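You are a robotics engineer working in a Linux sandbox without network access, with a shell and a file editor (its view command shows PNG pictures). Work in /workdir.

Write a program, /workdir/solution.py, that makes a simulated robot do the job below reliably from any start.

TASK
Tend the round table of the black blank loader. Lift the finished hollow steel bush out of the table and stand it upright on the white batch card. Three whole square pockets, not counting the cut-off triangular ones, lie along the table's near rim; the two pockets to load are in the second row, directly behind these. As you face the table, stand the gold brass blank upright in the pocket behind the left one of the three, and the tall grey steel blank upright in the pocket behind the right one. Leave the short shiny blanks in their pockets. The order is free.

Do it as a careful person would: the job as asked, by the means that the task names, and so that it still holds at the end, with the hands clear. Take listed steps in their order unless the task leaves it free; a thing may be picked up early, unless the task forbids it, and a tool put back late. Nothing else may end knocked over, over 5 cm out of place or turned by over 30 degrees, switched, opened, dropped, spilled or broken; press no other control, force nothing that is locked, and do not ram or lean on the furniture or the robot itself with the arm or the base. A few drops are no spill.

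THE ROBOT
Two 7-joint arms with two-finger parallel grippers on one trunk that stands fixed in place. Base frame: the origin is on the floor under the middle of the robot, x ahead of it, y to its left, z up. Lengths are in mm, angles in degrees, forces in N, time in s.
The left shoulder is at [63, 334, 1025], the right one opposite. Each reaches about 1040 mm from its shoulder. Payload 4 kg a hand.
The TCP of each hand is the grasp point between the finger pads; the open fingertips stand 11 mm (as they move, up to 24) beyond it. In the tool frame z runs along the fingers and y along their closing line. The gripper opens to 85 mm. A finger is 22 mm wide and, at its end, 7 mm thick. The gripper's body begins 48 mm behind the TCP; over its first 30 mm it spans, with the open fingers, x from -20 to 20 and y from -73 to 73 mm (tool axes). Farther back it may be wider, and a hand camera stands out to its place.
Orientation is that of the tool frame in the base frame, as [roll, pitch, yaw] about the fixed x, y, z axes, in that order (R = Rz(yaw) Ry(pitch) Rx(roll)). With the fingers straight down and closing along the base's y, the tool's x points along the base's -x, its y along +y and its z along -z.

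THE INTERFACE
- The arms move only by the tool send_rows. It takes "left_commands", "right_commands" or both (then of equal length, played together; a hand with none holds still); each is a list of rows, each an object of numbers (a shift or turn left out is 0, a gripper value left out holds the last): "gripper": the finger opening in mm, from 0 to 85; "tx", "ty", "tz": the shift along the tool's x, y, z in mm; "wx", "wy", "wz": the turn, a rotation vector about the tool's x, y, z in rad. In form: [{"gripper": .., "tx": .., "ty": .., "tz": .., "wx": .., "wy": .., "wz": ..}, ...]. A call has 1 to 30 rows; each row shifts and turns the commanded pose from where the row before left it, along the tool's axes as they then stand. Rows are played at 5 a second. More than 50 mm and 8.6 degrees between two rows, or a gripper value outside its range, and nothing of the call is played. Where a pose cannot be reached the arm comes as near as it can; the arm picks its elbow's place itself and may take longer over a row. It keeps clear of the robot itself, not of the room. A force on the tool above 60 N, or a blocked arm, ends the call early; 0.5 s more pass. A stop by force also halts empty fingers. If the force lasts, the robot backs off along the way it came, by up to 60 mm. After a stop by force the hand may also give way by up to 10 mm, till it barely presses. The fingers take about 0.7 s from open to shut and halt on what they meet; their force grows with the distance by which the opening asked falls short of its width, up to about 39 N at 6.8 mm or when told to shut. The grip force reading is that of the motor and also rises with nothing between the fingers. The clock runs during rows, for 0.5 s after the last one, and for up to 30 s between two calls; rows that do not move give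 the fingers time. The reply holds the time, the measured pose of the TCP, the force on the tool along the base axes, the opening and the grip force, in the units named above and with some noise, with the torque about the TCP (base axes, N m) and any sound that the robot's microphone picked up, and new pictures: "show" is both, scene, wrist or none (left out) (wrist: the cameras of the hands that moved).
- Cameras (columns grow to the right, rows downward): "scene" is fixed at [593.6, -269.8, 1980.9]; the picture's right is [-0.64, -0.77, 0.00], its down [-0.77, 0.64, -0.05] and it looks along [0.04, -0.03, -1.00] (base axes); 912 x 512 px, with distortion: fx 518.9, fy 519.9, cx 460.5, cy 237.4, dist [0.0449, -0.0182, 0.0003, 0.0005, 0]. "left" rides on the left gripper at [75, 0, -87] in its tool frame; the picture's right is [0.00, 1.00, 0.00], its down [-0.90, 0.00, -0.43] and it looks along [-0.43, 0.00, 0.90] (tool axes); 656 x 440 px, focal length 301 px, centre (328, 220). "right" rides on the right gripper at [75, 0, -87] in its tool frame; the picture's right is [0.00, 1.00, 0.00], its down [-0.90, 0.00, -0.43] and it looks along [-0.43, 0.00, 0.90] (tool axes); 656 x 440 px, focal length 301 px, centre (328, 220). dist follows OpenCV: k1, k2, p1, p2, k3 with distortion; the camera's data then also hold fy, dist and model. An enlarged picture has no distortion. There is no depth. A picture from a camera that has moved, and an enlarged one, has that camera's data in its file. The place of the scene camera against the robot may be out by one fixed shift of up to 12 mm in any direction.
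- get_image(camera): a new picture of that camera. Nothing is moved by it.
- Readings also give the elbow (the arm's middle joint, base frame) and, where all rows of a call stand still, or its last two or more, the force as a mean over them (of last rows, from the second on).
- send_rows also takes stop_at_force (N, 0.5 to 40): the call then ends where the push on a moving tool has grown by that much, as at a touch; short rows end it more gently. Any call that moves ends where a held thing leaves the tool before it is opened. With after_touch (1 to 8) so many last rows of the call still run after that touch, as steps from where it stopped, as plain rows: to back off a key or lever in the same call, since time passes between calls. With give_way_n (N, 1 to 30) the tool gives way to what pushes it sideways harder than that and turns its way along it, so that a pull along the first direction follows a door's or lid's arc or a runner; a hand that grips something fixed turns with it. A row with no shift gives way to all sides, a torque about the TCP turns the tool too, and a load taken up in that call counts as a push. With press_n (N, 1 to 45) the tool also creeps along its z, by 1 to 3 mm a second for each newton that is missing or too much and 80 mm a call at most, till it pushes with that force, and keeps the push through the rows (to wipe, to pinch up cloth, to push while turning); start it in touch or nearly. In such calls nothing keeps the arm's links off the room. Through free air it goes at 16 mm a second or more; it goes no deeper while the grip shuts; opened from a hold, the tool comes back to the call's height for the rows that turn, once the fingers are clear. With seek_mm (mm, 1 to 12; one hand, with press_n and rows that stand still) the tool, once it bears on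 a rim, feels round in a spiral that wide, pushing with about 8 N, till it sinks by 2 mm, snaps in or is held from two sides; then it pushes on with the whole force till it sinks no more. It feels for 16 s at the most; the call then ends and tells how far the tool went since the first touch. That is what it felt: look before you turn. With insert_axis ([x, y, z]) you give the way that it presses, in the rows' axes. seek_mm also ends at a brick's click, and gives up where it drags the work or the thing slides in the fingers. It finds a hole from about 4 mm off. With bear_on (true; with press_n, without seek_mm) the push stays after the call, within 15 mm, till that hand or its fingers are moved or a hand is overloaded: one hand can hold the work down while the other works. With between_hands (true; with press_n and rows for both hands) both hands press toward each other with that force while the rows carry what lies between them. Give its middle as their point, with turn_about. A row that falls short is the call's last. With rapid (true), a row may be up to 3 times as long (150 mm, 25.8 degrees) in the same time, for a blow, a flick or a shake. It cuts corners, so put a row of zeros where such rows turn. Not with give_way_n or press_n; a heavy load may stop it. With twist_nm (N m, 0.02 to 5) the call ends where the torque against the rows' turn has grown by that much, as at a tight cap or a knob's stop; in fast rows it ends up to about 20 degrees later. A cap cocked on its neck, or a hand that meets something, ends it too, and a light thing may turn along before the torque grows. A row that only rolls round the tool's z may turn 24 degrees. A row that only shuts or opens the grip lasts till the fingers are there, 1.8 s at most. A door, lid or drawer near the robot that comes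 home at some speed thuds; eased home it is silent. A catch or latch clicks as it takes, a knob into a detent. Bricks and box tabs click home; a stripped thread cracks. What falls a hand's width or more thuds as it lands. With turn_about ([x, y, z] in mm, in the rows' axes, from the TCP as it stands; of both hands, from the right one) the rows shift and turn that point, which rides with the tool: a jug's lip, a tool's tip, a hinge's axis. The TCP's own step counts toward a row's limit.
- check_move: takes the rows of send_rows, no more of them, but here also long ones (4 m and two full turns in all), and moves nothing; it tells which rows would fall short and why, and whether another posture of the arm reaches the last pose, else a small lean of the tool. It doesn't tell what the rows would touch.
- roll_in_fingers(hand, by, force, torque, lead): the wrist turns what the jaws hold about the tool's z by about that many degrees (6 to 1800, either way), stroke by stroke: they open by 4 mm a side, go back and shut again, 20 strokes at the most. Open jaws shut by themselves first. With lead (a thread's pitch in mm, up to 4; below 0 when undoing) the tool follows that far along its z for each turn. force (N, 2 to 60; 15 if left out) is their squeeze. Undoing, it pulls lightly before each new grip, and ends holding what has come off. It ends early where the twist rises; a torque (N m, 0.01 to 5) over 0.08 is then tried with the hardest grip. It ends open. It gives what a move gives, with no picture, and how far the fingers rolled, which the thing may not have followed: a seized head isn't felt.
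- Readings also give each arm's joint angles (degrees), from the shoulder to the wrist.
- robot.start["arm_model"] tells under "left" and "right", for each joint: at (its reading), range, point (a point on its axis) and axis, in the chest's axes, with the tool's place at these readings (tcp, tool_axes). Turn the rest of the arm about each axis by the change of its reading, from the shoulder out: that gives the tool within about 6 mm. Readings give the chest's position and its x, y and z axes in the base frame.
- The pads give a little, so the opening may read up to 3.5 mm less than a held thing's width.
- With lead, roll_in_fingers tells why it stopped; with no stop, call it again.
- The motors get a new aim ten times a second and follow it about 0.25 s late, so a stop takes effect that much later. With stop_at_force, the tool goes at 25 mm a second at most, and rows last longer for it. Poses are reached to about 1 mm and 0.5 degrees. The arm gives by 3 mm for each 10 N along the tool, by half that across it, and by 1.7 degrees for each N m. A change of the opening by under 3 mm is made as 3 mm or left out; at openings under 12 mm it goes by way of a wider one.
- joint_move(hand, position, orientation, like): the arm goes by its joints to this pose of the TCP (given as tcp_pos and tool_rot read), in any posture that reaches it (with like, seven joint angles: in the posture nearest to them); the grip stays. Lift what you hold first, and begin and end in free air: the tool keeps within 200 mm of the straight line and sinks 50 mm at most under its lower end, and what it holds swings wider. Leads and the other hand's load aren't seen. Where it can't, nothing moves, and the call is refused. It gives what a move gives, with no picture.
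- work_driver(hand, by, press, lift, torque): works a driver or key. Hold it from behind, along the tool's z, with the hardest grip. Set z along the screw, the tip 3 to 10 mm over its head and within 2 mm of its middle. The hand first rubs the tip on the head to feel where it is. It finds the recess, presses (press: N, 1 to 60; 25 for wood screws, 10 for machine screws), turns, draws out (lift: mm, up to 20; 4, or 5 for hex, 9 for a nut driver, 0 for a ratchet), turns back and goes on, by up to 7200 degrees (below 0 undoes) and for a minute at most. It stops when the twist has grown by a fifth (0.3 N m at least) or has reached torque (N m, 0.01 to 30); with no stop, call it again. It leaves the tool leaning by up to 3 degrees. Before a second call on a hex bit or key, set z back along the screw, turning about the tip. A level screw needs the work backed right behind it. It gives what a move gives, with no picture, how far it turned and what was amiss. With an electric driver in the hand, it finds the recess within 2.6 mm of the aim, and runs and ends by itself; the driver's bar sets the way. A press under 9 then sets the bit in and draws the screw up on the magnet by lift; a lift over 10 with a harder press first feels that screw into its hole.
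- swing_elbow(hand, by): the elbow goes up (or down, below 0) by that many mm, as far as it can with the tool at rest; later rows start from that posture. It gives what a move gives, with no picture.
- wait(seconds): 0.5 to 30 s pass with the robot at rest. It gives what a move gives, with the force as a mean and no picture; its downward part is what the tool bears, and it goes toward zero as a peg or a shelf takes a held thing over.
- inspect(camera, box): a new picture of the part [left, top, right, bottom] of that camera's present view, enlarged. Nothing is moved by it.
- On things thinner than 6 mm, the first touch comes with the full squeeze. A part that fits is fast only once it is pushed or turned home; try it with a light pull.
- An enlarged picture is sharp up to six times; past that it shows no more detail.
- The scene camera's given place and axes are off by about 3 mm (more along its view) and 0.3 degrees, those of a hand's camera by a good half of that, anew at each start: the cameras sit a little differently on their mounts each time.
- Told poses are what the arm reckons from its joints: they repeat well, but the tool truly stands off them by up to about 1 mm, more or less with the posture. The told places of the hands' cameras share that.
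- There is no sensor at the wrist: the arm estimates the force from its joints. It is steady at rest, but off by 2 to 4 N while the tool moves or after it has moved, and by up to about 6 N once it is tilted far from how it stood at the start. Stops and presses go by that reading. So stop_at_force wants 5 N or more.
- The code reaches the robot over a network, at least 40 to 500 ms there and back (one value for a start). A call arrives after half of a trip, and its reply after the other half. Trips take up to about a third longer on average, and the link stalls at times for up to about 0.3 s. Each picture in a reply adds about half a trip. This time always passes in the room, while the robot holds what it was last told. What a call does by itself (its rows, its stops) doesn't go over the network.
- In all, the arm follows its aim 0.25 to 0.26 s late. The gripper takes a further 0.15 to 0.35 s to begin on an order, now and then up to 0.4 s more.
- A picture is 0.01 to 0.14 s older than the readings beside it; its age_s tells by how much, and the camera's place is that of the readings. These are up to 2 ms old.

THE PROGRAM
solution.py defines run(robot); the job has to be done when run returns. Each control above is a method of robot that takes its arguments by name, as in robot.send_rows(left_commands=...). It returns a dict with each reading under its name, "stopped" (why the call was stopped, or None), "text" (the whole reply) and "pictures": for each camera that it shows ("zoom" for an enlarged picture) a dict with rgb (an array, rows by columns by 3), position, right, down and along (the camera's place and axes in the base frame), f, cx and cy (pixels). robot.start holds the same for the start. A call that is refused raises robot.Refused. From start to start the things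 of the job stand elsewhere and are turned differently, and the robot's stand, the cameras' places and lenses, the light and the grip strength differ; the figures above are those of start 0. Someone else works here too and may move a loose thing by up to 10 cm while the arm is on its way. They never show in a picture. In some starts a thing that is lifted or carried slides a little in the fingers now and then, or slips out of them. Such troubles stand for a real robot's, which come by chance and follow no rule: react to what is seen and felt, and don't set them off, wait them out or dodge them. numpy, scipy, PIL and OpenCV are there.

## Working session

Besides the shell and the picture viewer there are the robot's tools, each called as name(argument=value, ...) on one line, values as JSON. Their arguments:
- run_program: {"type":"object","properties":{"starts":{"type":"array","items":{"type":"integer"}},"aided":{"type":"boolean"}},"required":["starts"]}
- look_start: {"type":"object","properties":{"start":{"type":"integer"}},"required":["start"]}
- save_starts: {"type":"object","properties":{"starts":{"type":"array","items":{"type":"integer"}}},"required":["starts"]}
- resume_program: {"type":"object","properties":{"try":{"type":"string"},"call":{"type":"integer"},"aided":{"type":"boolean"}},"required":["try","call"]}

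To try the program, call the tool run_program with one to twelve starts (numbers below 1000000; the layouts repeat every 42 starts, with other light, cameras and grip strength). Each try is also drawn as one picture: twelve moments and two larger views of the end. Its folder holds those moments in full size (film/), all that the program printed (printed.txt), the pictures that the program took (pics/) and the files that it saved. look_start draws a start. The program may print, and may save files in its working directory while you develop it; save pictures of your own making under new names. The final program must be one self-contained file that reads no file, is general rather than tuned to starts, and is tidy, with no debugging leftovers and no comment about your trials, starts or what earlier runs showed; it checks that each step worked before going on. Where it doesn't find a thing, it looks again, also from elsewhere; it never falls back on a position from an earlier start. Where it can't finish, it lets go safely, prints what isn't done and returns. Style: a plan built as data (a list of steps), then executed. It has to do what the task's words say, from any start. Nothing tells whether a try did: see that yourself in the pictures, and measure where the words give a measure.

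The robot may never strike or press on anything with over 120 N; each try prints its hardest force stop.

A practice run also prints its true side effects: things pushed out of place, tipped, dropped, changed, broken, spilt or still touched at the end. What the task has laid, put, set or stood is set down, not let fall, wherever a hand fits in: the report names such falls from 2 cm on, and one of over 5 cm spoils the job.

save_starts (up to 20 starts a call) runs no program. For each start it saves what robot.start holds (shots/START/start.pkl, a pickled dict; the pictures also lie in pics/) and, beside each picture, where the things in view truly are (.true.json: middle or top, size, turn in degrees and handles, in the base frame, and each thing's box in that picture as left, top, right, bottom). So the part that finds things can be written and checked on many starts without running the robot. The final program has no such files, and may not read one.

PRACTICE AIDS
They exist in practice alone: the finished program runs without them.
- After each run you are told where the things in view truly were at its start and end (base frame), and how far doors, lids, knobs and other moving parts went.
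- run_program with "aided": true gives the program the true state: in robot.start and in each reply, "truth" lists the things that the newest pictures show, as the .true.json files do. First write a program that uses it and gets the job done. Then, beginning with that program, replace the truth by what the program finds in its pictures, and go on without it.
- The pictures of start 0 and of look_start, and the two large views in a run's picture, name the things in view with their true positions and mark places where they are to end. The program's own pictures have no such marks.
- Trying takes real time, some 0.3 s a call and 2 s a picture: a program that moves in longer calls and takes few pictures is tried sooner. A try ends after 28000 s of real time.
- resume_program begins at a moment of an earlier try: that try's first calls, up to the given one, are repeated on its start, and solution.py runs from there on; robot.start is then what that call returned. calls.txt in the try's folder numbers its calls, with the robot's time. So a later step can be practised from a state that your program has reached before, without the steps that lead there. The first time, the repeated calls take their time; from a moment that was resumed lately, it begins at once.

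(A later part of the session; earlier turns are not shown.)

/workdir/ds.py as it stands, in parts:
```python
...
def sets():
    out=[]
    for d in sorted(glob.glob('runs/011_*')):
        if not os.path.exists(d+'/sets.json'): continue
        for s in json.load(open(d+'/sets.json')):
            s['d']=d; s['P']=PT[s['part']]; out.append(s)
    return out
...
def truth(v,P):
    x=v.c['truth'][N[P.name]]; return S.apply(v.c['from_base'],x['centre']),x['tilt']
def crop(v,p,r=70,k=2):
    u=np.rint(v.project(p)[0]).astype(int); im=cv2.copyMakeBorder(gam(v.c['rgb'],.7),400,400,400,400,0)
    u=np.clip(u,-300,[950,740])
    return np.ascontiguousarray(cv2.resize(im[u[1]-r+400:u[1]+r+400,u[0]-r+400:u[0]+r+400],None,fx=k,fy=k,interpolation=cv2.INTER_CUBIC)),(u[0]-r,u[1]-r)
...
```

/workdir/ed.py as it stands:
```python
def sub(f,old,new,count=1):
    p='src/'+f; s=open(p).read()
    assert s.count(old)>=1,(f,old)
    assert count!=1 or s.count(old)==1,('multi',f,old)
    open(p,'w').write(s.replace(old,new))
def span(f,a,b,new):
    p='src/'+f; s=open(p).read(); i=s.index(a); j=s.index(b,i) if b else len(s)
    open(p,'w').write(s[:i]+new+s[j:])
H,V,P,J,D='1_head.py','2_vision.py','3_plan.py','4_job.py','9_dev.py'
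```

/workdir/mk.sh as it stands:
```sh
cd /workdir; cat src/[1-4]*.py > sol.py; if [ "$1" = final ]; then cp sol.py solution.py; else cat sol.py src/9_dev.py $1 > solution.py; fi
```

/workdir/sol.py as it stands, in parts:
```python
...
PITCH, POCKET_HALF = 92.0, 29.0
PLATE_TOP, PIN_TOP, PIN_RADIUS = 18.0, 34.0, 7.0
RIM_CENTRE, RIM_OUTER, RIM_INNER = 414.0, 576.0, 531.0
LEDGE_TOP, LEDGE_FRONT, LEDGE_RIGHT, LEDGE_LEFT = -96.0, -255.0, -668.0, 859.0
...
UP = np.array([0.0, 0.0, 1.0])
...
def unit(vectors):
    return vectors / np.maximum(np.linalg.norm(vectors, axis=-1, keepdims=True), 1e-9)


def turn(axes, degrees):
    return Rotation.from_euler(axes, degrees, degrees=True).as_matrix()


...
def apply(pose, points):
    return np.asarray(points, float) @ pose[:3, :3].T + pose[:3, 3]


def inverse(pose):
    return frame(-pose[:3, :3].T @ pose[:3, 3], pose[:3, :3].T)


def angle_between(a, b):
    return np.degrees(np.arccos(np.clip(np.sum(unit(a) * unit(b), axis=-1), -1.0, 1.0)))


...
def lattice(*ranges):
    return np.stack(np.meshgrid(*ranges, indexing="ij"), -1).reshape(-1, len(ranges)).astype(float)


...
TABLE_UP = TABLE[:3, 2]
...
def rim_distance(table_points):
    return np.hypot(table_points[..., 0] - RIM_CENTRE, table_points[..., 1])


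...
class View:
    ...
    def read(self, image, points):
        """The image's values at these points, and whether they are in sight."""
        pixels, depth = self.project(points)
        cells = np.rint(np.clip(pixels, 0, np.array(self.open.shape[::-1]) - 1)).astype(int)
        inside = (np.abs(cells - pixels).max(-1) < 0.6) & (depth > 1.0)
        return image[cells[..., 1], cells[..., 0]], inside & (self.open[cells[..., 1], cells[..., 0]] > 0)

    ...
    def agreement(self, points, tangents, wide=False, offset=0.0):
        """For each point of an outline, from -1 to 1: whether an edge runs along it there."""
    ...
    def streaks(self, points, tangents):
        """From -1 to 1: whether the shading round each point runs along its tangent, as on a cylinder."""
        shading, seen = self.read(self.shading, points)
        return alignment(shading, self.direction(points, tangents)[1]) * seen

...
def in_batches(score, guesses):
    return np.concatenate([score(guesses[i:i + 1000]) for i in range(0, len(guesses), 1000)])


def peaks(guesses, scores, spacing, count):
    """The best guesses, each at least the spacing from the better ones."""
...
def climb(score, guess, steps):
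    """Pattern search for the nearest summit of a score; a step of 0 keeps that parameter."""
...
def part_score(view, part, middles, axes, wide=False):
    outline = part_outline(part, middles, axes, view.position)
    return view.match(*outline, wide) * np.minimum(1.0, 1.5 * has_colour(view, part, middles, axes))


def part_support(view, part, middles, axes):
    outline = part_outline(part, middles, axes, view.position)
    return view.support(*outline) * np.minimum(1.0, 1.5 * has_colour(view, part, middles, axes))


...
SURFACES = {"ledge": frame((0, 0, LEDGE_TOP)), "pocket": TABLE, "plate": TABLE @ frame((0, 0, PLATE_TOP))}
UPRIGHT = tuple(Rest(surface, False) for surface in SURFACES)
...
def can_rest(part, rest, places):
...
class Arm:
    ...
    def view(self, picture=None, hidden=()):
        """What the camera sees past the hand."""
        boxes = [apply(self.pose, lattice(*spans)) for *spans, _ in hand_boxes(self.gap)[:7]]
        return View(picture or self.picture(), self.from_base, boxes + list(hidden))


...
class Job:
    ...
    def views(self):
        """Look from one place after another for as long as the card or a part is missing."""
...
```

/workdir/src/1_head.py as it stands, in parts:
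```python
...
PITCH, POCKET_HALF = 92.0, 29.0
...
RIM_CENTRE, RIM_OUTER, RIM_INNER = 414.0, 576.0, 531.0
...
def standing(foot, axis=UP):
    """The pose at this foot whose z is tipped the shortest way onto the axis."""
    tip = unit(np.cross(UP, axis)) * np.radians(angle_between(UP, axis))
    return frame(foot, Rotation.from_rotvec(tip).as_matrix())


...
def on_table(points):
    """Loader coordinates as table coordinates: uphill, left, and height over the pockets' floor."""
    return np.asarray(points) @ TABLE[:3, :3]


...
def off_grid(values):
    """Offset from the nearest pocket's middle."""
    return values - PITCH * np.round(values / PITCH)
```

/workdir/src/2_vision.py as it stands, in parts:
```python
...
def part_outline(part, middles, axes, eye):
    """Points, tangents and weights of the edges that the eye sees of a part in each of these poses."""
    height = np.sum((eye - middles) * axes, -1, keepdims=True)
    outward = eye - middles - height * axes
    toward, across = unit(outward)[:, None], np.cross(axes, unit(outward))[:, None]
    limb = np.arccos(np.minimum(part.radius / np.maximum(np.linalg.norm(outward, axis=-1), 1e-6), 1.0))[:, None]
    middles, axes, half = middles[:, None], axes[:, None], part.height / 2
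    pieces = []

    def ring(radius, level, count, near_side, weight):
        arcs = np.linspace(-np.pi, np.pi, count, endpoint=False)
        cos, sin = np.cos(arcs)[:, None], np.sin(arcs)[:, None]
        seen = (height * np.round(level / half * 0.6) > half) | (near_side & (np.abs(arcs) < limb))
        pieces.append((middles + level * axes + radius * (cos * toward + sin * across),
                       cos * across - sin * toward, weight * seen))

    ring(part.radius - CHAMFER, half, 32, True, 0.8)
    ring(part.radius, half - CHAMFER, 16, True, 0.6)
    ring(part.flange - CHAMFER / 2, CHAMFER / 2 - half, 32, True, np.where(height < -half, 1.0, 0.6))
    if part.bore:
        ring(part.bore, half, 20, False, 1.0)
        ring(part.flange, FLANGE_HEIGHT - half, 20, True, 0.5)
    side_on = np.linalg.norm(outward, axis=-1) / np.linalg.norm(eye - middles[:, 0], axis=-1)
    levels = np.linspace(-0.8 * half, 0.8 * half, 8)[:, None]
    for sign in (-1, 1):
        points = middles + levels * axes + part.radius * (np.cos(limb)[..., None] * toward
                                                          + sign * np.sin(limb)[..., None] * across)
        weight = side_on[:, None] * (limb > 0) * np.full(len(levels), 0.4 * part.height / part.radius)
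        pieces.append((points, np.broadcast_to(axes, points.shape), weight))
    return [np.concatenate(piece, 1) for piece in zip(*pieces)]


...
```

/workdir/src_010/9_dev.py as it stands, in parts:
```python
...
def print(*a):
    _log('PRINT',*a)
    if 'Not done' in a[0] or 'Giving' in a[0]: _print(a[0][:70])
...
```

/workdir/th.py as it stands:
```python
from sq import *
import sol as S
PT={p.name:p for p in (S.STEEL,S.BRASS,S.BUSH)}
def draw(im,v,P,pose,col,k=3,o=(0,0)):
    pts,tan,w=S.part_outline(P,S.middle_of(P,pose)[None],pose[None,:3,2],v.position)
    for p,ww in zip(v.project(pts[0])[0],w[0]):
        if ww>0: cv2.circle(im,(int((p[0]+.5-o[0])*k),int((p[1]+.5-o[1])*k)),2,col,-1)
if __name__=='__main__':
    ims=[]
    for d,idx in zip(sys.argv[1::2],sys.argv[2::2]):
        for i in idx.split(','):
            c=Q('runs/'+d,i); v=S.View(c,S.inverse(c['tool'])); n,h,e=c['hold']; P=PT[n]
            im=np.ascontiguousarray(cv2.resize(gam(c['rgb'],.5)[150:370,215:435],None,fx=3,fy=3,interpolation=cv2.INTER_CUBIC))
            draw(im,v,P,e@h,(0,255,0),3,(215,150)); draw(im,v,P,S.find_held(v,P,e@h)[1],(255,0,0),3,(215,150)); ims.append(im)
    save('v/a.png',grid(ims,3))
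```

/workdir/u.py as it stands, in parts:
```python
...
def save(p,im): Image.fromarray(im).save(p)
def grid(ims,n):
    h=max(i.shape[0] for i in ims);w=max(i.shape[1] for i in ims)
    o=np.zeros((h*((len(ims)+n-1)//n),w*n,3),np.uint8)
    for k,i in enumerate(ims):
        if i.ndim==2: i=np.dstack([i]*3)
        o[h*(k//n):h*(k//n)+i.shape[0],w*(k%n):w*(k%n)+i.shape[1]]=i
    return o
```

```bash
cd /workdir && cat > w2.py <<'EOF'
from ds import *
import time
from sol import *
def shading_score(view, part, middles, axes):
    sight = unit(view.position - middles)
    across = np.cross(axes, sight); side_on = np.linalg.norm(across, axis=-1); across = unit(across); toward = np.cross(across, axes)
    half = part.height / 2
    inside = lattice((-.8, -.3, .3, .8), np.linspace(4 - half, half - 4, 5))
    outside = np.r_[lattice((-1.25, 1.25), np.linspace(10 - half, half - 4, 4)), lattice((-.6, 0, .6), (-half - 5, half + 5))]
    aside, level = np.r_[inside, outside].T[..., None]
    points = middles[:, None] + level * axes[:, None] + part.radius * (aside * across[:, None] + np.sqrt(np.maximum(1 - aside ** 2, 0)) * toward[:, None])
    a = view.agreement(points, axes[:, None], True)[0]
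    return side_on * (a[:, :len(inside)].mean(1) - np.maximum(a[:, len(inside):], 0).mean(1))
def tscore(views,part,mid,ax,wide=False):
    return np.mean([part_score(v,part,mid,ax,wide)+W*shading_score(v,part,mid,ax) for v in views],0)
W=0.5
def guesses(views, part, surface, near, reach, count):
    step = 4.0
    x,y,_=apply(inverse(SURFACES[surface]),near)
    heights=[(part.radius + part.flange) / 2] if surface=='ledge' else np.arange(18,PLATE_TOP+part.height/2+3,6)
    spots = lattice(np.arange(max(x - reach, LEDGE_FRONT), min(x + reach, PITCH), step), np.arange(y - reach, y + reach, step), heights)
    spots = spots[can_rest(part, UPRIGHT[0], spots) if surface=='ledge' else rim_distance(spots) < RIM_OUTER]
    middles=apply(SURFACES[surface],spots)
    tilts=[90+6*(part.bore>0)] if surface=='ledge' else (0.1,18,34,48,62,76,90)
    axes=np.array([SURFACES[surface][:3,:3]@turn('yz',(t,h))[:,2] for t in tilts for h in np.arange(0,360 if part.bore or t<90 else 180,(10 if t>20 else 18.6)/np.sin(np.radians(t)))])
    v=views[0]; yellow,seen=v.read(v.yellow,middles); middles=middles[seen&(((yellow>.25)==part.gold)|v.read(v.glare,middles)[0])]
    if not len(middles): return [],0
    st=np.mean([v.streaks(middles[:,None],axes[None]) for v in views],0)
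    i,j=np.nonzero((st>0.12)|(axes@TABLE_UP>.94))
    g=np.c_[middles[i],axes[j]]
    if not len(g): return [],0
    return peaks(g,in_batches(lambda b: tscore(views,part,b[:,:3],b[:,3:],True),g),(6,6,8,.25,.25,.25),count),len(g)
def fit(views,part,g,free):
    side=np.array([unit(np.cross(UP,g[3:])),np.cross(g[3:],unit(np.cross(UP,g[3:])))])
    poses=lambda m:(g[:3]+m[:,:3],unit(g[3:]+m[:,3:]@side))
    score=lambda m,wide=False: tscore(views,part,*poses(m),wide)
    m=climb(lambda b:score(b,True),np.zeros(5),(2,2,2*free,.08,.08*free))[1]
    val,m=climb(score,m,(.7,.7,.7*free,.03,.03*free))
    mid,ax=poses(m[None])
    return val,[part_support(v,part,mid,ax)[0] for v in views],[shading_score(v,part,mid,ax)[0] for v in views],mid[0],ax[0]
def one(a):
    n,s=a; P=s['P']; vs=[view(s['d'],i) for i in s['near']]; c,t=truth(vs[0],P); o=f'{n} {P.name} {c} {t}\n'
    for i in s['far'] if c[2]<-60 else []:
        v=view(s['d'],i); ahead=v.position+v.axes[:,2]*(v.position[2]+50)/-v.axes[2,2]; t0=time.time()
        G,k=guesses([v],P,'ledge',ahead,330,5); R=sorted([fit([v],P,g,0) for g in G],key=lambda r:-r[0])
        o+=f'   far {i} n{k} {time.time()-t0:.0f}s '+' '.join('%s%.2f/%.2f/%.2f'%('*' if np.linalg.norm(r[3]-c)<14 else '',r[0],r[1][0],r[2][0]) for r in R)+'\n'
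    for surf in ('ledge','pocket'):
        t0=time.time(); G,k=guesses(vs,P,surf,np.array(s['lead']),65,8)
        for val,sup,st,mid,ax in sorted([fit(vs,P,g,surf!='ledge') for g in G],key=lambda r:-r[0])[:1]:
            o+=f'   {surf} n{k} {time.time()-t0:.0f}s {val:.2f} sup {np.array(sup)*100} sh {np.array(st)*100} err {mid-c} tilt {angle_between(ax,UP):.0f}\n'
    return o
if __name__=='__main__':
    from multiprocessing import Pool
    for r in Pool(2).imap(one,list(enumerate(sets()))): print(r,end='',flush=True)
EOF
OMP_NUM_THREADS=1 timeout 570 python w2.py
```

```text
0 steel blank [-182.9  -46.7  -76. ] 90
   far 40 n5100 0s *0.70/0.88/0.50 *0.69/0.86/0.51 *0.55/0.52/0.62 *0.49/0.45/0.61 *0.48/0.57/0.19
   far 41 n6476 0s *0.72/0.77/0.38 *0.67/0.75/0.36 0.40/0.44/0.39 0.40/0.44/0.39 0.39/0.40/0.41
   far 45 n6643 0s 0.32/0.39/0.16 0.28/0.42/0.09 0.25/0.36/0.24 *0.24/0.34/0.21 0.19/0.39/-0.02
   ledge n1871 1s 0.81 sup [80.2 83.5 81.3] sh [51.  29.4 31. ] err [-0.5  1.6  0. ] tilt 90
   pocket n1586 5s 0.16 sup [35.4 18.5 29.2] sh [6.9 9.1 3.1] err [32.1 73.9 70.1] tilt 32
1 bush [-16.1  82.5  25. ] 23
   pocket n58785 13s 0.57 sup [94.7 89.2 87.1] sh [ 0.6 -4.2 -7.7] err [-0.4  2.1 -1. ] tilt 22
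2 steel blank [-96.6 -95.4   4. ] 73
   ledge n264 1s 0.08 sup [43.3 19.8 25.6] sh [-12.9  -6.2  -0.8] err [-68.  -99.2 -80. ] tilt 90
   pocket n95371 13s 0.60 sup [77.9 86.7 82.9] sh [12.9  3.3 58.1] err [ 1.  -0.5 -7.3] tilt 73
3 bush [-168.2  139.4  -78. ] 96
   far 47 n14353 1s 0.28/0.55/0.09 0.26/0.46/0.08 0.25/0.25/0.14 0.25/0.46/-0.08 0.24/0.67/-0.04
   far 48 n21488 1s *0.51/0.70/0.35 *0.39/0.28/0.41 *0.39/0.27/0.41 0.37/0.30/0.33 *0.36/0.28/0.39
   far 52 n19790 1s 0.56/0.74/0.13 *0.51/0.55/0.39 *0.39/0.30/0.28 0.35/0.36/0.40 0.30/0.53/0.02
   ledge n2575 1s 0.55 sup [69.9 77.9 54.6] sh [51.3 39.4 48.3] err [-1.2 -2.7 -0.2] tilt 96
   pocket n9257 6s 0.32 sup [66.4 41.1 45.9] sh [9.8 3.  8.7] err [45.4 -0.2 55.8] tilt 111
4 bush [-144.2   97.9  -78. ] 96
   far 59 n15081 1s 0.44/0.68/0.03 0.28/0.50/-0.05 0.21/0.26/0.09 0.21/0.19/0.14 0.20/0.58/-0.08
   far 60 n18042 1s *0.39/0.58/0.10 0.33/0.58/-0.05 0.33/0.58/-0.05 0.29/0.54/-0.07 0.29/0.54/-0.07
   far 64 n21762 1s 0.57/0.70/0.16 0.54/0.74/0.09 0.36/0.69/0.12 0.28/0.30/0.19 0.25/0.33/0.11
   ledge n2425 1s 0.26 sup [66.  64.4 54.7] sh [-24.1  -8.8  -4.6] err [-14.6 -16.8  -0.2] tilt 96
   pocket n16777 8s 0.38 sup [68.4 36.8 61. ] sh [8.1 8.2 2.3] err [  5.9 -29.7  54.7] tilt 105
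5 brass blank [-199.2  193.   -81. ] 90
   far 99 n137 0s 0.13/0.25/0.11 0.11/0.10/0.14 0.10/0.15/0.12 0.06/0.08/0.09 0.06/0.02/0.10
   far 100 n990 0s *0.72/0.77/0.54 *0.72/0.77/0.53 *0.71/0.80/0.53 *0.45/0.53/0.11 *0.45/0.47/0.25
   far 104 n945 0s *0.63/0.65/0.33 *0.63/0.65/0.33 *0.63/0.65/0.33 *0.63/0.65/0.33 *0.58/0.58/0.32
   ledge n966 1s 0.51 sup [81.4 64.  84.4] sh [37.8 55.9 23. ] err [-2.2  2.5  0. ] tilt 90
6 steel blank [ -8.1 -96.1  28. ] 56
   pocket n106430 14s 0.52 sup [63.  47.9 47.3] sh [29.6 60.3 70.1] err [  5.4  -3.2 -14.7] tilt 56
7 bush [-98.  97.   2.] 70
   ledge n413 1s 0.09 sup [ 8.  10.9 16. ] sh [18.2 14.1 14.6] err [-70.9 -53.  -80.2] tilt 96
   pocket n59190 13s 0.60 sup [85.2 75.1 76.5] sh [10.4 21.7 19.4] err [ 14.9 -16.6 -11.5] tilt 68
8 brass blank [-107.  100.   25.] 57
   pocket n39556 8s 0.66 sup [80.1 76.8 83.2] sh [30.7 10.8 35.7] err [-0.4 -4.  -1.6] tilt 57
9 steel blank [-211.1  -84.9  -76. ] 90
   far 20 n7581 0s *0.95/0.96/0.71 *0.95/0.92/0.72 *0.95/0.92/0.72 *0.69/0.73/0.45 *0.63/0.58/0.78
   far 21 n9233 0s *0.78/0.87/0.59 *0.78/0.87/0.59 *0.75/0.85/0.57 *0.75/0.85/0.57 *0.55/0.49/0.41
   far 25 n8107 0s 0.35/0.52/0.03 0.27/0.38/0.20 0.26/0.32/0.17 0.24/0.43/0.12 0.20/0.49/-0.01
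   ledge n2195 1s 0.81 sup [72.1 83.3 84.8] sh [71.6 37.2 57.9] err [0.3 1.7 0. ] tilt 90
   pocket n3486 4s 0.16 sup [21.4 21.3 19.8] sh [0.4 1.  6.3] err [70.3 32.6 54.6] tilt 30
10 bush [-104.  183.  -76.] 0
   far 48 n15437 1s 0.42/0.54/0.45 0.41/0.54/0.42 0.35/0.56/0.21 0.34/0.56/0.19 0.27/0.48/0.25
   far 49 n17935 1s 0.67/0.81/0.52 0.49/0.60/0.35 0.37/0.39/0.61 0.30/0.64/0.01 0.28/0.51/-0.11
   far 53 n16476 1s 0.38/0.72/0.07 0.35/0.59/0.11 0.28/0.31/0.12 0.25/0.34/0.09 0.22/0.26/0.17
   ledge n773 1s 0.19 sup [19.7 70.6  8. ] sh [11.2 12.8  9.7] err [-30.3 -82.5  -2.2] tilt 96
   pocket n41978 11s 0.28 sup [72.3 17.9 10.2] sh [19.4  4.6 16.7] err [20.8 -8.3 77.4] tilt 87
11 brass blank [-169.3  182.6  -81. ] 90
   far 87 n563 0s *0.37/0.49/0.27 *0.37/0.49/0.27 *0.34/0.46/0.33 *0.34/0.46/0.33 0.29/0.36/0.29
   far 88 n962 0s *0.75/0.82/0.40 *0.75/0.82/0.40 *0.75/0.82/0.40 *0.75/0.82/0.40 *0.45/0.55/0.38
   far 92 n1082 0s *0.62/0.80/0.39 *0.53/0.75/0.09 *0.53/0.75/0.09 *0.53/0.75/0.09 *0.50/0.70/0.17
   ledge n991 1s 0.65 sup [87.9 84.8 79.4] sh [30.7 45.  43.9] err [-0.8  0.1  0. ] tilt 90
12 brass blank [-204.7  112.2  -81. ] 90
   far 96 n890 0s *0.57/0.68/0.47 *0.55/0.64/0.45 *0.55/0.64/0.45 *0.55/0.64/0.45 *0.46/0.56/0.48
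   far 97 n950 0s *0.83/0.85/0.56 *0.83/0.85/0.55 *0.83/0.85/0.55 *0.56/0.62/0.44 *0.54/0.72/0.34
   far 101 n1014 0s *0.58/0.63/0.47 *0.58/0.63/0.47 *0.57/0.61/0.47 *0.57/0.61/0.47 *0.55/0.66/0.40
   ledge n917 1s 0.60 sup [78.  78.  76.1] sh [47.3 51.  36.8] err [-0.1 -0.6  0. ] tilt 90
13 steel blank [ -97.3 -103.8    6. ] 71
   ledge n717 1s 0.09 sup [32.  13.6 10.8] sh [18.  17.1  8.9] err [-59.1  -1.2 -82. ] tilt 90
   pocket n97975 13s 0.72 sup [88.6 90.2 87.8] sh [31.3  5.5 58.4] err [0.4 1.3 1.6] tilt 108
14 bush [-227.3   78.3  -78. ] 96
   far 57 n15344 1s *0.48/0.46/0.50 *0.48/0.47/0.50 *0.40/0.58/0.13 0.38/0.29/0.28 *0.36/0.45/0.48
   far 58 n20344 1s *0.67/0.60/0.40 *0.67/0.60/0.40 0.35/0.75/-0.05 0.33/0.52/-0.00 0.33/0.50/-0.00
   far 62 n22665 1s *0.63/0.65/0.44 *0.44/0.59/0.48 *0.41/0.51/0.38 *0.32/0.26/0.45 0.28/0.38/0.04
   ledge n3469 1s 0.51 sup [74.6 44.9 62.2] sh [39.  27.2 53.6] err [ 0.8  0.7 -0.2] tilt 96
15 brass blank [-196.3  -27.7  -81. ] 90
   far 83 n934 0s *0.66/0.64/0.45 *0.66/0.64/0.45 *0.66/0.66/0.46 *0.66/0.66/0.46 *0.66/0.67/0.47
   far 84 n940 0s *0.66/0.72/0.39 *0.66/0.75/0.37 *0.61/0.70/0.41 *0.61/0.70/0.41 *0.61/0.71/0.41
   far 88 n557 0s *0.53/0.83/0.17 *0.53/0.83/0.17 *0.53/0.83/0.17 0.32/0.49/0.10 0.24/0.53/-0.01
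   ledge n916 1s 0.68 sup [80.4 74.6 76.3] sh [41.2 48.7 55.3] err [1.  0.9 0. ] tilt 90
16 brass blank [-215.1  222.7  -81. ] 90
   far 85 n329 0s *0.20/0.23/0.19 *0.20/0.22/0.19 *0.16/0.15/0.16 0.15/0.06/0.20 0.14/0.17/0.15
   far 86 n1060 0s *0.78/0.79/0.40 *0.78/0.79/0.40 *0.78/0.78/0.40 *0.49/0.42/0.46 *0.28/0.27/0.22
   far 90 n986 0s *0.65/0.70/0.20 *0.65/0.70/0.20 *0.65/0.69/0.18 *0.65/0.70/0.19 *0.65/0.69/0.18
   ledge n1049 1s 0.51 sup [77.9 74.5 75.6] sh [31.2 32.3 33.6] err [-4.   1.1  0. ] tilt 90
17 steel blank [ -7.9 -91.1  28. ] 56
   pocket n119093 15s 0.51 sup [66.6 63.9 58.5] sh [22.9 40.6 42.2] err [ -1.9   7.  -15.7] tilt 108
18 steel blank [-186.8  -99.9  -76. ] 90
   far 25 n8717 0s *0.51/0.65/0.14 *0.40/0.59/0.16 *0.33/0.62/0.21 0.27/0.31/0.25 0.27/0.50/0.05
   far 26 n12368 1s *0.50/0.56/0.32 *0.42/0.45/0.29 0.35/0.35/0.25 0.34/0.32/0.38 0.25/0.44/0.07
   far 30 n12730 1s 0.31/0.45/0.19 0.28/0.32/0.24 0.27/0.21/0.13 0.25/0.46/0.07 0.25/0.27/0.17
   ledge n2545 1s 0.72 sup [84.7 88.4 72.4] sh [45.5 22.2 56.5] err [-0.2 -1.6  0. ] tilt 90
   pocket n1453 5s 0.15 sup [28.9 23.7 16.2] sh [1.9 0.8 5.2] err [42.  41.4 68. ] tilt 32
19 bush [-101.    77.7    1. ] 75
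   ledge n1502 1s 0.11 sup [18.8 18.2 14.7] sh [25.8 20.4 26.2] err [-69.2 -40.1 -79.2] tilt 96
   pocket n57816 12s 0.45 sup [67.2 78.8 58.8] sh [15.6  9.4 27.6] err [ 0.1 -1.   1.4] tilt 74
20 brass blank [-163.    78.3  -81. ] 90
   far 61 n773 0s *0.52/0.55/0.39 *0.50/0.57/0.29 *0.48/0.62/0.34 *0.48/0.62/0.34 *0.48/0.65/0.35
   far 62 n965 0s *0.57/0.65/0.36 *0.53/0.75/0.25 *0.52/0.78/0.27 *0.50/0.48/0.24 *0.38/0.45/0.16
   far 66 n1183 0s *0.68/0.83/0.31 *0.68/0.83/0.31 *0.43/0.59/0.28 *0.42/0.55/0.26 *0.42/0.51/0.31
   ledge n897 1s 0.52 sup [86.6 78.4 69.5] sh [23.6 20.6 39. ] err [-0.4 -0.1  0. ] tilt 90
   pocket n14 3s 0.05 sup [9.9 0.  0. ] sh [ 4.3  5.  12. ] err [ 51.2  -7.  111.2] tilt 64
```

```bash
cd /workdir && cat > w3.py <<'EOF'
from w2 import *
ims=[]
for n in (3,7,19,14,6,17,2):
    s=sets()[n]; P=s['P']; vs=[view(s['d'],i) for i in s['near']]; c,t=truth(vs[0],P)
    A=np.array([turn('yz',(t,h))[:,2] for h in range(0,360,4)]); D=lattice(*[np.arange(-3,3.1,1.5)]*3)
    g=np.c_[np.repeat(c+D,len(A),0),np.tile(A,(len(D),1))]; sc=in_batches(lambda b:tscore(vs,P,b[:,:3],b[:,3:]),g); g=g[sc.argmax()]
    val,sup,st,mid,ax=fit(vs,P,g,1); print(n,'%.2f wide %.2f'%(val,tscore(vs,P,mid[None],ax[None],True)[0]),np.array(sup)*100,np.array(st)*100,mid-c,angle_between(ax,UP),t,on_table(mid))
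    for v in vs[:3:2] if n not in(3,) else vs:
        im,o=crop(v,c,52,3.5); draw(im,v,P,standing(mid-ax*P.height/2,ax),(255,0,0),3.5,o); ims.append(im)
save('v/a.png',grid(ims,5))
EOF
python w3.py
```

```text
3 0.64 wide 0.57 [73.7 76.1 73.7] [53.3 35.3 37.8] [ 0.7 -1.5 -4.2] 101.21028207637617 96 [-183.   137.9  -36.1]
7 0.50 wide 0.46 [73.  58.2 61. ] [32.6 14.8 12.5] [-0.6 -3.7 -0.1] 71.07418534107893 70 [-94.7  93.3  27.3]
19 0.45 wide 0.41 [68.4 78.6 57.4] [15.8  7.6 27.3] [ 0.1 -1.   1.5] 74.50983512410708 75 [-96.8  76.7  28.6]
14 0.59 wide 0.50 [73.5 50.1 52.1] [33.5 25.6 54.6] [0.  1.1 2.2] 96.5719281119959 96 [-239.1   79.4  -14.4]
6 0.48 wide 0.52 [64.9 48.7 62.5] [34.6 51.6 35.5] [ 1.8 -7.1 -6. ] 55.86043326159321 56 [  -0.4 -103.2   22.9]
17 0.48 wide 0.53 [54.5 53.8 61. ] [25.9 48.7 42.9] [ 2.1 -2.7 -9.1] 55.451218225048514 56 [ -0.7 -93.8  19.8]
2 0.60 wide 0.57 [81.2 85.6 81.5] [15.   2.1 57.8] [ 0.9 -0.4 -7.4] 72.78526665164304 73 [-93.3 -95.8  21.4]
```

View /workdir/v/a.png

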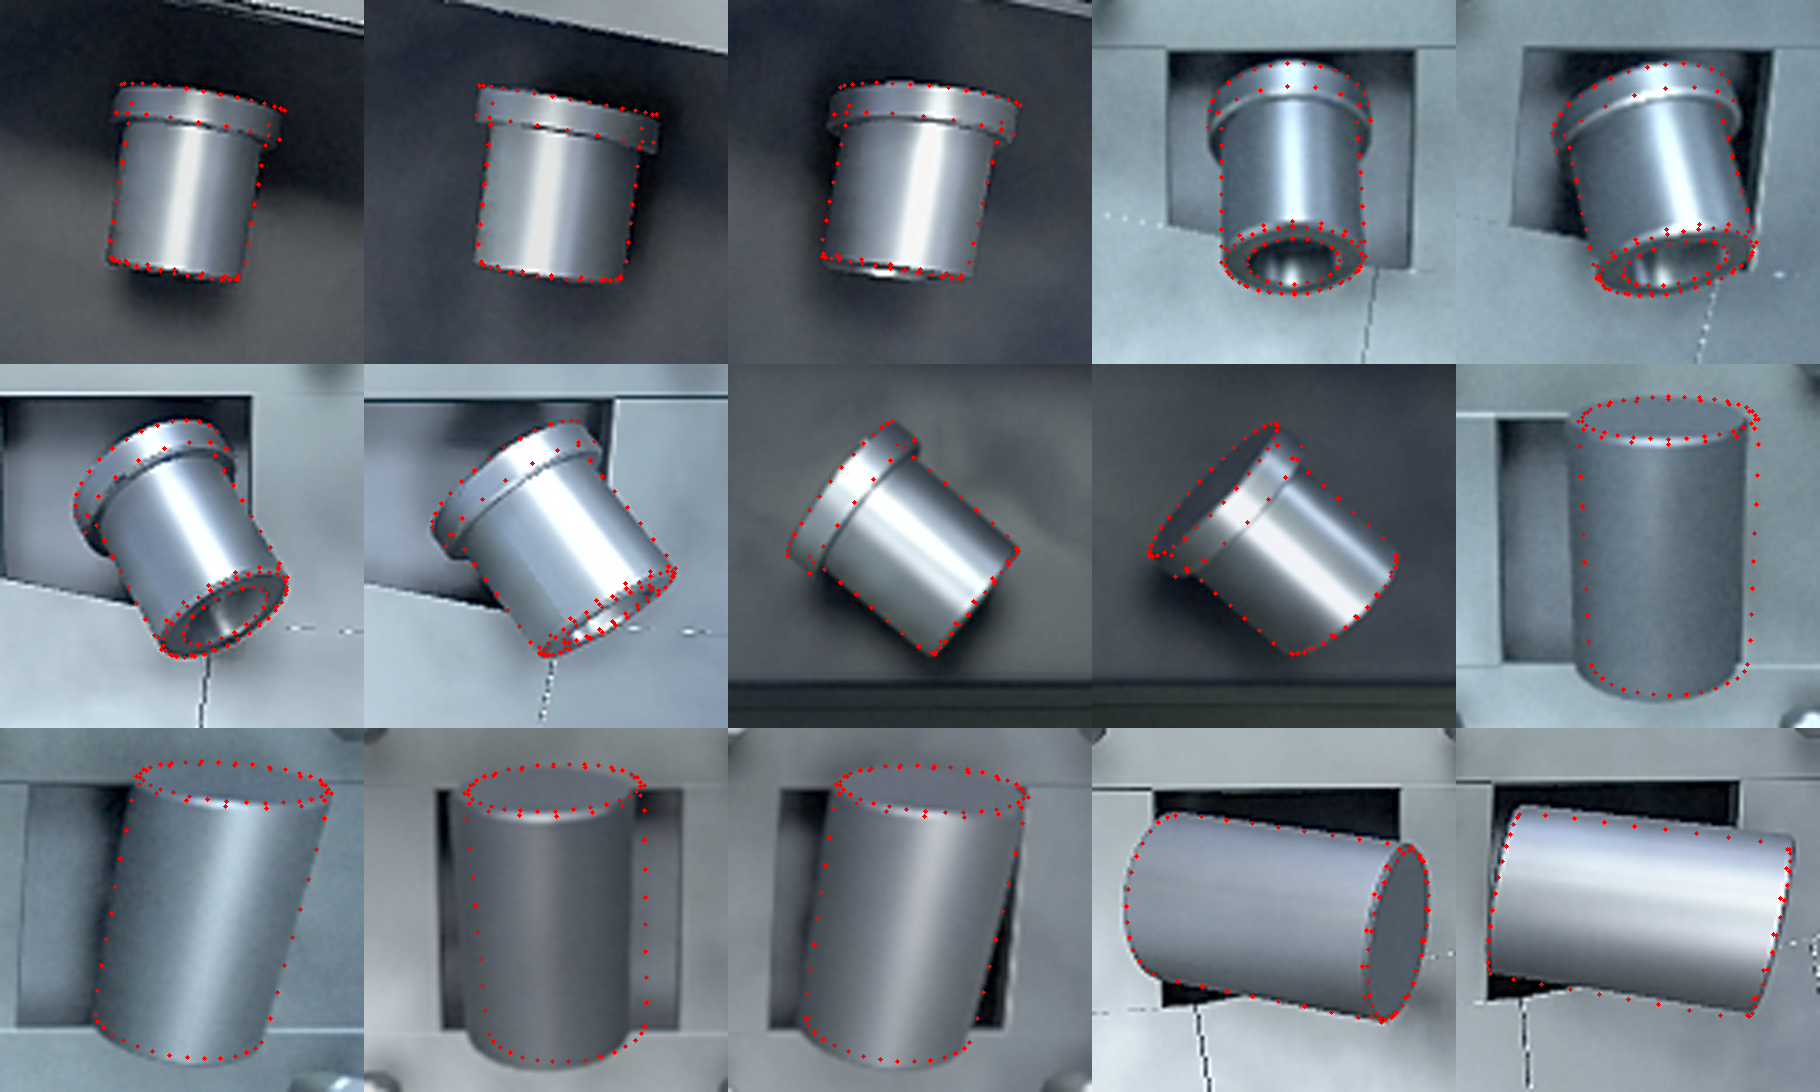

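```bash
cd /workdir && cat > /tmp/e.py <<'EOF'
import sys; sys.path.insert(0,'/workdir')
from ed import *
sub(V,'''        seen = (height * np.round(level / half * 0.6) > half) | (near_side & (np.abs(arcs) < limb))''',
'''        facing = np.clip(2.5 * (height * np.trunc(level / (half - 1)) - half) / distance, 0, 1)
        seen = np.maximum(facing, near_side & (np.abs(arcs) < limb))''')
sub(V,'''    outward = eye - middles - height * axes
''','''    distance = np.linalg.norm(eye - middles, axis=-1, keepdims=True)
    outward = eye - middles - height * axes
''')
sub(V,'''    side_on = np.linalg.norm(outward, axis=-1) / np.linalg.norm(eye - middles[:, 0], axis=-1)
''','''    side_on = np.linalg.norm(outward, axis=-1, keepdims=True) / distance
''')
sub(V,'weight = side_on[:, None] * (limb > 0)','weight = side_on * (limb > 0)')
sub(V,'''CHAMFER / 2 - half, 32, True, np.where(height < -half, 1.0, 0.6))''','''CHAMFER / 2 - half, 32, True, 0.6)''')
s=open('w2.py').read()
s=s.replace('''def tscore(views,part,mid,ax,wide=False):
    return np.mean([part_score(v,part,mid,ax,wide)+W*shading_score(v,part,mid,ax) for v in views],0)''','''def air_gap(part, middles, axes):
    across = unit(np.cross(axes, (0.0, 1.0, 0.01))); arc, level = lattice(np.radians(np.arange(0, 360, 36)), np.linspace(-.5, .5, 7)).T[..., None]
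    hull = on_table(middles[:, None] + level * part.height * axes[:, None] + np.where(level < -.3, part.flange, part.radius) * (np.cos(arc) * across[:, None] + np.sin(arc) * np.cross(axes, across)[:, None]))
    beyond_wall = np.maximum(np.abs(off_grid(hull[..., :2])).max(-1) - POCKET_HALF, rim_distance(hull) - RIM_INNER)
    plate = np.maximum.reduce([hull[..., 2] - PLATE_TOP, -beyond_wall, rim_distance(hull) - RIM_OUTER])
    return np.minimum(plate, hull[..., 2]).min(1)
def tscore(views,part,mid,ax,wide=False):
    return np.mean([part_score(v,part,mid,ax,wide)+W*shading_score(v,part,mid,ax) for v in views],0)-(0.02*np.maximum(np.abs(air_gap(part,mid,ax))-3,0) if mid[0,2]>-55 else 0)''')
s=s.replace("(.7,.7,.7*free,.03,.03*free)","(.7,.7,.7,.03,.03*free)").replace("for i in s['far'] if c[2]<-60 else []:","for i in s['far'] if c[2]<-60 and P.bore else []:").replace("o=f'{n} {P.name} {c} {t}\\n'","o=f'{n} {P.name} {c} {t} {truth(vs[1],P)[0]-c} {truth(vs[2],P)[0]-c}\\n'")
open('w2.py','w').write(s)
EOF
python /tmp/e.py; sh mk.sh; OMP_NUM_THREADS=1 timeout 570 python w2.py
```

```text
0 steel blank [-182.9  -46.7  -76. ] 90 [0. 0. 0.] [0. 0. 0.]
   ledge n1871 1s 0.85 sup [86.9 90.4 86.2] sh [51.  29.4 31. ] err [-0.5  1.6  0. ] tilt 90
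   pocket n1586 5s 0.15 sup [21.2 26.1 29.2] sh [1.9 8.2 2.6] err [22.8 39.8 86. ] tilt 29
1 bush [-16.1  82.5  25. ] 23 [0. 0. 0.] [0. 0. 0.]
   pocket n58785 14s 0.57 sup [94.7 89.2 87.1] sh [ 0.6 -4.2 -7.7] err [-0.4  2.1 -1. ] tilt 22
2 steel blank [-96.6 -95.4   4. ] 73 [0. 0. 0.] [0. 0. 0.]
   ledge n264 1s 0.09 sup [13.9 28.7 15.2] sh [11.5  3.4  8.4] err [-60.6 -56.5 -82. ] tilt 90
   pocket n95371 15s 0.54 sup [89.1 83.6 88.7] sh [15.5  0.6 53.1] err [ 0.9 -0.1 -6.5] tilt 106
3 bush [-168.2  139.4  -78. ] 96 [0. 0. 0.] [0. 0. 0.]
   far 47 n14353 1s 0.25/0.35/0.22 0.24/0.35/0.10 0.24/0.35/0.09 0.22/0.30/0.14 0.19/0.27/0.18
   far 48 n21488 1s *0.62/0.74/0.40 *0.45/0.53/0.29 *0.41/0.38/0.41 *0.41/0.53/0.40 0.29/0.28/0.11
   far 52 n19790 1s *0.55/0.56/0.37 *0.52/0.54/0.38 *0.41/0.32/0.28 *0.33/0.41/0.24 0.31/0.33/0.40
   ledge n2575 2s 0.67 sup [77.8 82.9 69.3] sh [52.6 37.  34.6] err [-0.5 -1.1 -4.5] tilt 96
   pocket n9257 6s 0.14 sup [33.7 12.  34.5] sh [ 3.7  6.8 11.4] err [35.2 -0.6 76.4] tilt 114
4 bush [-144.2   97.9  -78. ] 96 [0. 0. 0.] [0. 0. 0.]
   far 59 n15081 1s 0.28/0.42/0.10 0.22/0.41/0.13 0.19/0.52/-0.00 0.18/0.31/0.05 0.16/0.29/0.06
   far 60 n18042 1s 0.30/0.43/0.01 0.26/0.45/-0.05 *0.26/0.41/0.11 0.25/0.31/0.05 0.21/0.37/0.15
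   far 64 n21762 1s 0.42/0.57/0.16 0.41/0.65/0.09 0.28/0.29/0.20 0.26/0.30/0.15 0.22/0.29/0.13
   ledge n2425 2s 0.15 sup [40.2 38.4 24.1] sh [-16.   -1.3 -11.5] err [-11.2 -25.6  -0.3] tilt 95
   pocket n16777 8s 0.17 sup [39.7 46.4 40. ] sh [-21.9 -16.5  23.1] err [ 36.9 -20.1  92.6] tilt 48
5 brass blank [-199.2  193.   -81. ] 90 [0. 0. 0.] [0. 0. 0.]
   ledge n966 2s 0.76 sup [80.5 76.3 86.9] sh [38.1 56.3 25.4] err [-0.2  1.2 -5.7] tilt 90
6 steel blank [ -8.1 -96.1  28. ] 56 [0. 0. 0.] [0. 0. 0.]
   pocket n106430 15s 0.55 sup [77.5 67.4 70. ] sh [26.9 13.8 33.5] err [-0.1 -4.1 -0.4] tilt 56
7 bush [-98.  97.   2.] 70 [0. 0. 0.] [0. 0. 0.]
   ledge n413 1s 0.09 sup [ 7.   8.7 17. ] sh [17.7 15.3 12.2] err [-71.5 -53.7 -81.7] tilt 96
   pocket n59190 13s 0.50 sup [71.2 56.5 61.5] sh [32.6 15.5 12.4] err [-0.6 -3.8  0.1] tilt 71
8 brass blank [-107.  100.   25.] 57 [0. 0. 0.] [0. 0. 0.]
   pocket n39556 9s 0.70 sup [85.8 80.5 90.3] sh [31.  10.9 35.5] err [-0.6 -4.  -0.4] tilt 124
9 steel blank [-211.1  -84.9  -76. ] 90 [0. 0. 0.] [0. 0. 0.]
   ledge n2195 1s 0.88 sup [81.  88.2 89.3] sh [73.2 40.3 59. ] err [ 0.4  1.8 -0.3] tilt 90
   pocket n3486 5s 0.13 sup [29.5 10.  23.7] sh [2.8 2.2 9. ] err [53.3 46.8 87.5] tilt 34
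10 bush [-104.  183.  -76.] 0 [0. 0. 0.] [0. 0. 0.]
   far 48 n15437 1s 0.45/0.66/0.37 0.44/0.65/0.45 0.43/0.66/0.47 0.42/0.65/0.44 0.40/0.58/0.32
   far 49 n17935 1s 0.58/0.70/0.56 0.58/0.70/0.56 0.47/0.54/0.52 0.37/0.37/0.62 0.29/0.42/-0.03
   far 53 n16476 1s 0.29/0.35/0.08 0.28/0.56/0.07 0.27/0.35/0.17 0.24/0.41/0.06 0.20/0.14/0.18
   ledge n773 1s 0.18 sup [21.  51.7 13.3] sh [12.  12.2 11.7] err [-29.7 -81.5  -3.3] tilt 96
   pocket n41978 11s 0.18 sup [32.4 28.6 12.9] sh [18.6  5.2 -1.7] err [  9.5 -85.5  75.2] tilt 31
11 brass blank [-169.3  182.6  -81. ] 90 [0. 0. 0.] [0. 0. 0.]
   ledge n991 1s 0.68 sup [87.9 91.7 84.9] sh [30.7 45.2 41.4] err [-0.8  0.1  1.1] tilt 90
12 brass blank [-204.7  112.2  -81. ] 90 [0. 0. 0.] [0. 0. 0.]
   ledge n917 1s 0.81 sup [81.  86.5 80.5] sh [53.  31.9 38.9] err [ 0.5 -1.  -3.1] tilt 90
13 steel blank [ -97.3 -103.8    6. ] 71 [0. 0. 0.] [0. 0. 0.]
   ledge n717 1s 0.10 sup [41.  18.3 10.8] sh [22.8 16.7 14.1] err [-60.6  -1.3 -87. ] tilt 90
   pocket n97975 15s 0.72 sup [88.9 88.9 87.8] sh [31.   4.7 58.4] err [0.4 1.3 1.6] tilt 108
14 bush [-227.3   78.3  -78. ] 96 [0. 0. 0.] [0. 0. 0.]
   far 57 n15344 1s *0.49/0.47/0.50 *0.49/0.45/0.50 *0.40/0.58/0.09 *0.40/0.52/0.47 0.37/0.26/0.28
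   far 58 n20344 1s *0.66/0.63/0.39 *0.66/0.63/0.39 *0.47/0.53/0.37 0.29/0.43/-0.00 0.28/0.40/-0.05
   far 62 n22665 1s *0.64/0.65/0.44 *0.47/0.55/0.43 *0.38/0.55/0.40 *0.32/0.33/0.33 *0.31/0.41/0.41
   ledge n3469 2s 0.58 sup [74.6 45.5 48. ] sh [38.6 29.  55.7] err [0.1 1.  2.2] tilt 96
15 brass blank [-196.3  -27.7  -81. ] 90 [0. 0. 0.] [0. 0. 0.]
   ledge n916 1s 0.73 sup [69.6 82.6 81.2] sh [40.  50.8 54.7] err [0.5 0.9 1.9] tilt 90
16 brass blank [-215.1  222.7  -81. ] 90 [0. 0. 0.] [0. 0. 0.]
   ledge n1049 1s 0.72 sup [89.2 86.  68.4] sh [19.1 38.4 38. ] err [-2.9 -0.9  3. ] tilt 90
17 steel blank [ -7.9 -91.1  28. ] 56 [0. 0. 0.] [0. 0. 0.]
   pocket n119093 17s 0.49 sup [51.3 49.1 61.2] sh [18.  45.3 48.7] err [-2.4  0.7  2.1] tilt 108
18 steel blank [-186.8  -99.9  -76. ] 90 [0. 0. 0.] [0. 0. 0.]
   ledge n2545 1s 0.81 sup [84.7 93.5 83. ] sh [43.9 20.3 54.8] err [-0.8 -1.9  1.7] tilt 90
   pocket n1453 5s 0.13 sup [41.3 29.6 17.2] sh [ 0.5  0.5 10.9] err [30.  44.4 86.2] tilt 35
19 bush [-101.    77.7    1. ] 75 [0. 0. 0.] [0. 0. 0.]
   ledge n1502 2s 0.13 sup [16.6 18.5 10. ] sh [35.3 24.5 22.8] err [-69.  -48.2 -79.6] tilt 96
   pocket n57816 13s 0.45 sup [69.4 77.8 58.7] sh [15.5  8.1 27.2] err [ 0.1 -1.   1.2] tilt 74
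20 brass blank [-163.    78.3  -81. ] 90 [0. 0. 0.] [0. 0. 0.]
   ledge n897 1s 0.56 sup [86.6 82.3 79.1] sh [19.9 17.9 40. ] err [-1.  -0.6  1.8] tilt 90
   pocket n14 4s 0.04 sup [7.9 0.  0. ] sh [ 1.4  1.7 11.3] err [ 50.2  -9.7 110.5] tilt 62
```

```bash
cd /workdir && grep -h MOVED runs/00[5-9]_*/log.txt runs/01[01]_*/log.txt -H | python -c "
import sys,re,numpy as np
last=None
for l in sys.stdin:
    m=re.search(r'runs/(\S+)/log.txt: *(\S+) MOVED (.*?) \[(.*?)\] \[(.*?)\] (\S+)',l)
    a,b=[np.array(x.split(),float) for x in m.group(4,5)]
    if abs(a[2]-b[2])<1.5 and np.linalg.norm(a-b)>22 and float(m.group(6))<16: print(m.group(1,2,3),a,b)
" | head -60; cat f2.py
```

```text
('006_start1', '619.7', 'batch card') [-187.  415.  -95.] [-182.  455.  -95.]
('007_start5', '393.6', 'turned bush') [-203.  -47.  -76.] [-213.    9.  -76.]
('008_start0', '52.3', 'steel blank') [-181.  514.  -66.] [-156.  508.  -66.]
('008_start0', '53.1', 'steel blank') [-156.  508.  -66.] [-120.  500.  -66.]
('008_start11', '58.2', 'steel blank') [-177.  657.  -66.] [-136.  634.  -66.]
('008_start11', '60.5', 'steel blank') [-136.  634.  -66.] [-109.  620.  -66.]
('008_start16', '276.6', 'turned bush') [-191.  100.  -76.] [-164.  172.  -76.]
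('008_start24', '52.7', 'steel blank') [-187.  601.  -66.] [-128.  608.  -66.]
('008_start4', '54.6', 'steel blank') [-194.  671.  -66.] [-194.  609.  -66.]
('008_start5', '54.4', 'steel blank') [-199.  503.  -66.] [-143.  532.  -66.]
('008_start7', '54.9', 'steel blank') [-170.  618.  -66.] [-101.  627.  -66.]
('008_start8', '54.0', 'steel blank') [-187.  613.  -66.] [-127.  611.  -66.]
('009_start24', '70.3', 'batch card') [-183.  499.  -95.] [-163.  460.  -95.]
('010_start0', '123.0', 'steel blank') [-204.  -44.  -66.] [-206.  -13.  -66.]
('010_start0', '124.4', 'steel blank') [-206.  -13.  -66.] [-208.   30.  -66.]
('010_start11', '264.2', 'turned bush') [-203.  -23.  -76.] [-222. -109.  -76.]
('010_start17', '61.4', 'steel blank') [-169.  631.  -66.] [-99. 645. -66.]
('010_start24', '61.9', 'steel blank') [-187.  601.  -66.] [-101.  615.  -66.]
('010_start5', '59.6', 'steel blank') [-199.  503.  -66.] [-175.  504.  -66.]
('010_start5', '61.2', 'steel blank') [-175.  504.  -66.] [-100.  508.  -66.]
('010_start8', '63.5', 'steel blank') [-187.  613.  -66.] [-100.  584.  -66.]
('010_start9', '66.3', 'steel blank') [-195.  597.  -66.] [-146.  616.  -66.]
('011_start53', '246.7', 'turned bush') [-160.  172.  -76.] [-104.  185.  -76.]
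('011_start63', '57.0', 'steel blank') [-192.  565.  -66.] [-116.  599.  -66.]
from f1 import *
from multiprocessing import Pool
def one(a):
    part,x,y,h,O=a
    m,ax=resting(part,FALLEN[0],np.array([[x,y,h]],float)); st=standing(m[0]-ax[0]*part.height/2,ax[0])
    card=frame((-185,450,-94)); oth={BUSH:frame((LANE,-25,-96))} if part==BRASS else {}
    t=time.time()
    for gy in (y,y+50,y-50):
        r=best(part,st,frame((LANE,gy,-96)),np.array(O),oth,card)
        if r: break
    return r and '%s%s%3.0f'%(r.reach.side[0],r.reach.wrist[0],np.degrees(np.arctan2(*inverse(r.held)[[0,2],2]*[1,-1]))), time.time()-t
if __name__=='__main__':
  with Pool(2) as p:
    for part,y in((BRASS,138),(STEEL,-46),(BUSH,138)):
        print(part.name)
        for x in(-240,-220,-203,-185,-165):
            R=p.map(one,[(part,x,y,h,(757,-360,916)) for h in range(0,360 if part.bore else 180,30 if part.bore else 20)])
            print(x,' '.join('%6s'%(r[0] or '-') for r in R),'%.1fs'%max(r[1] for r in R),flush=True)
```

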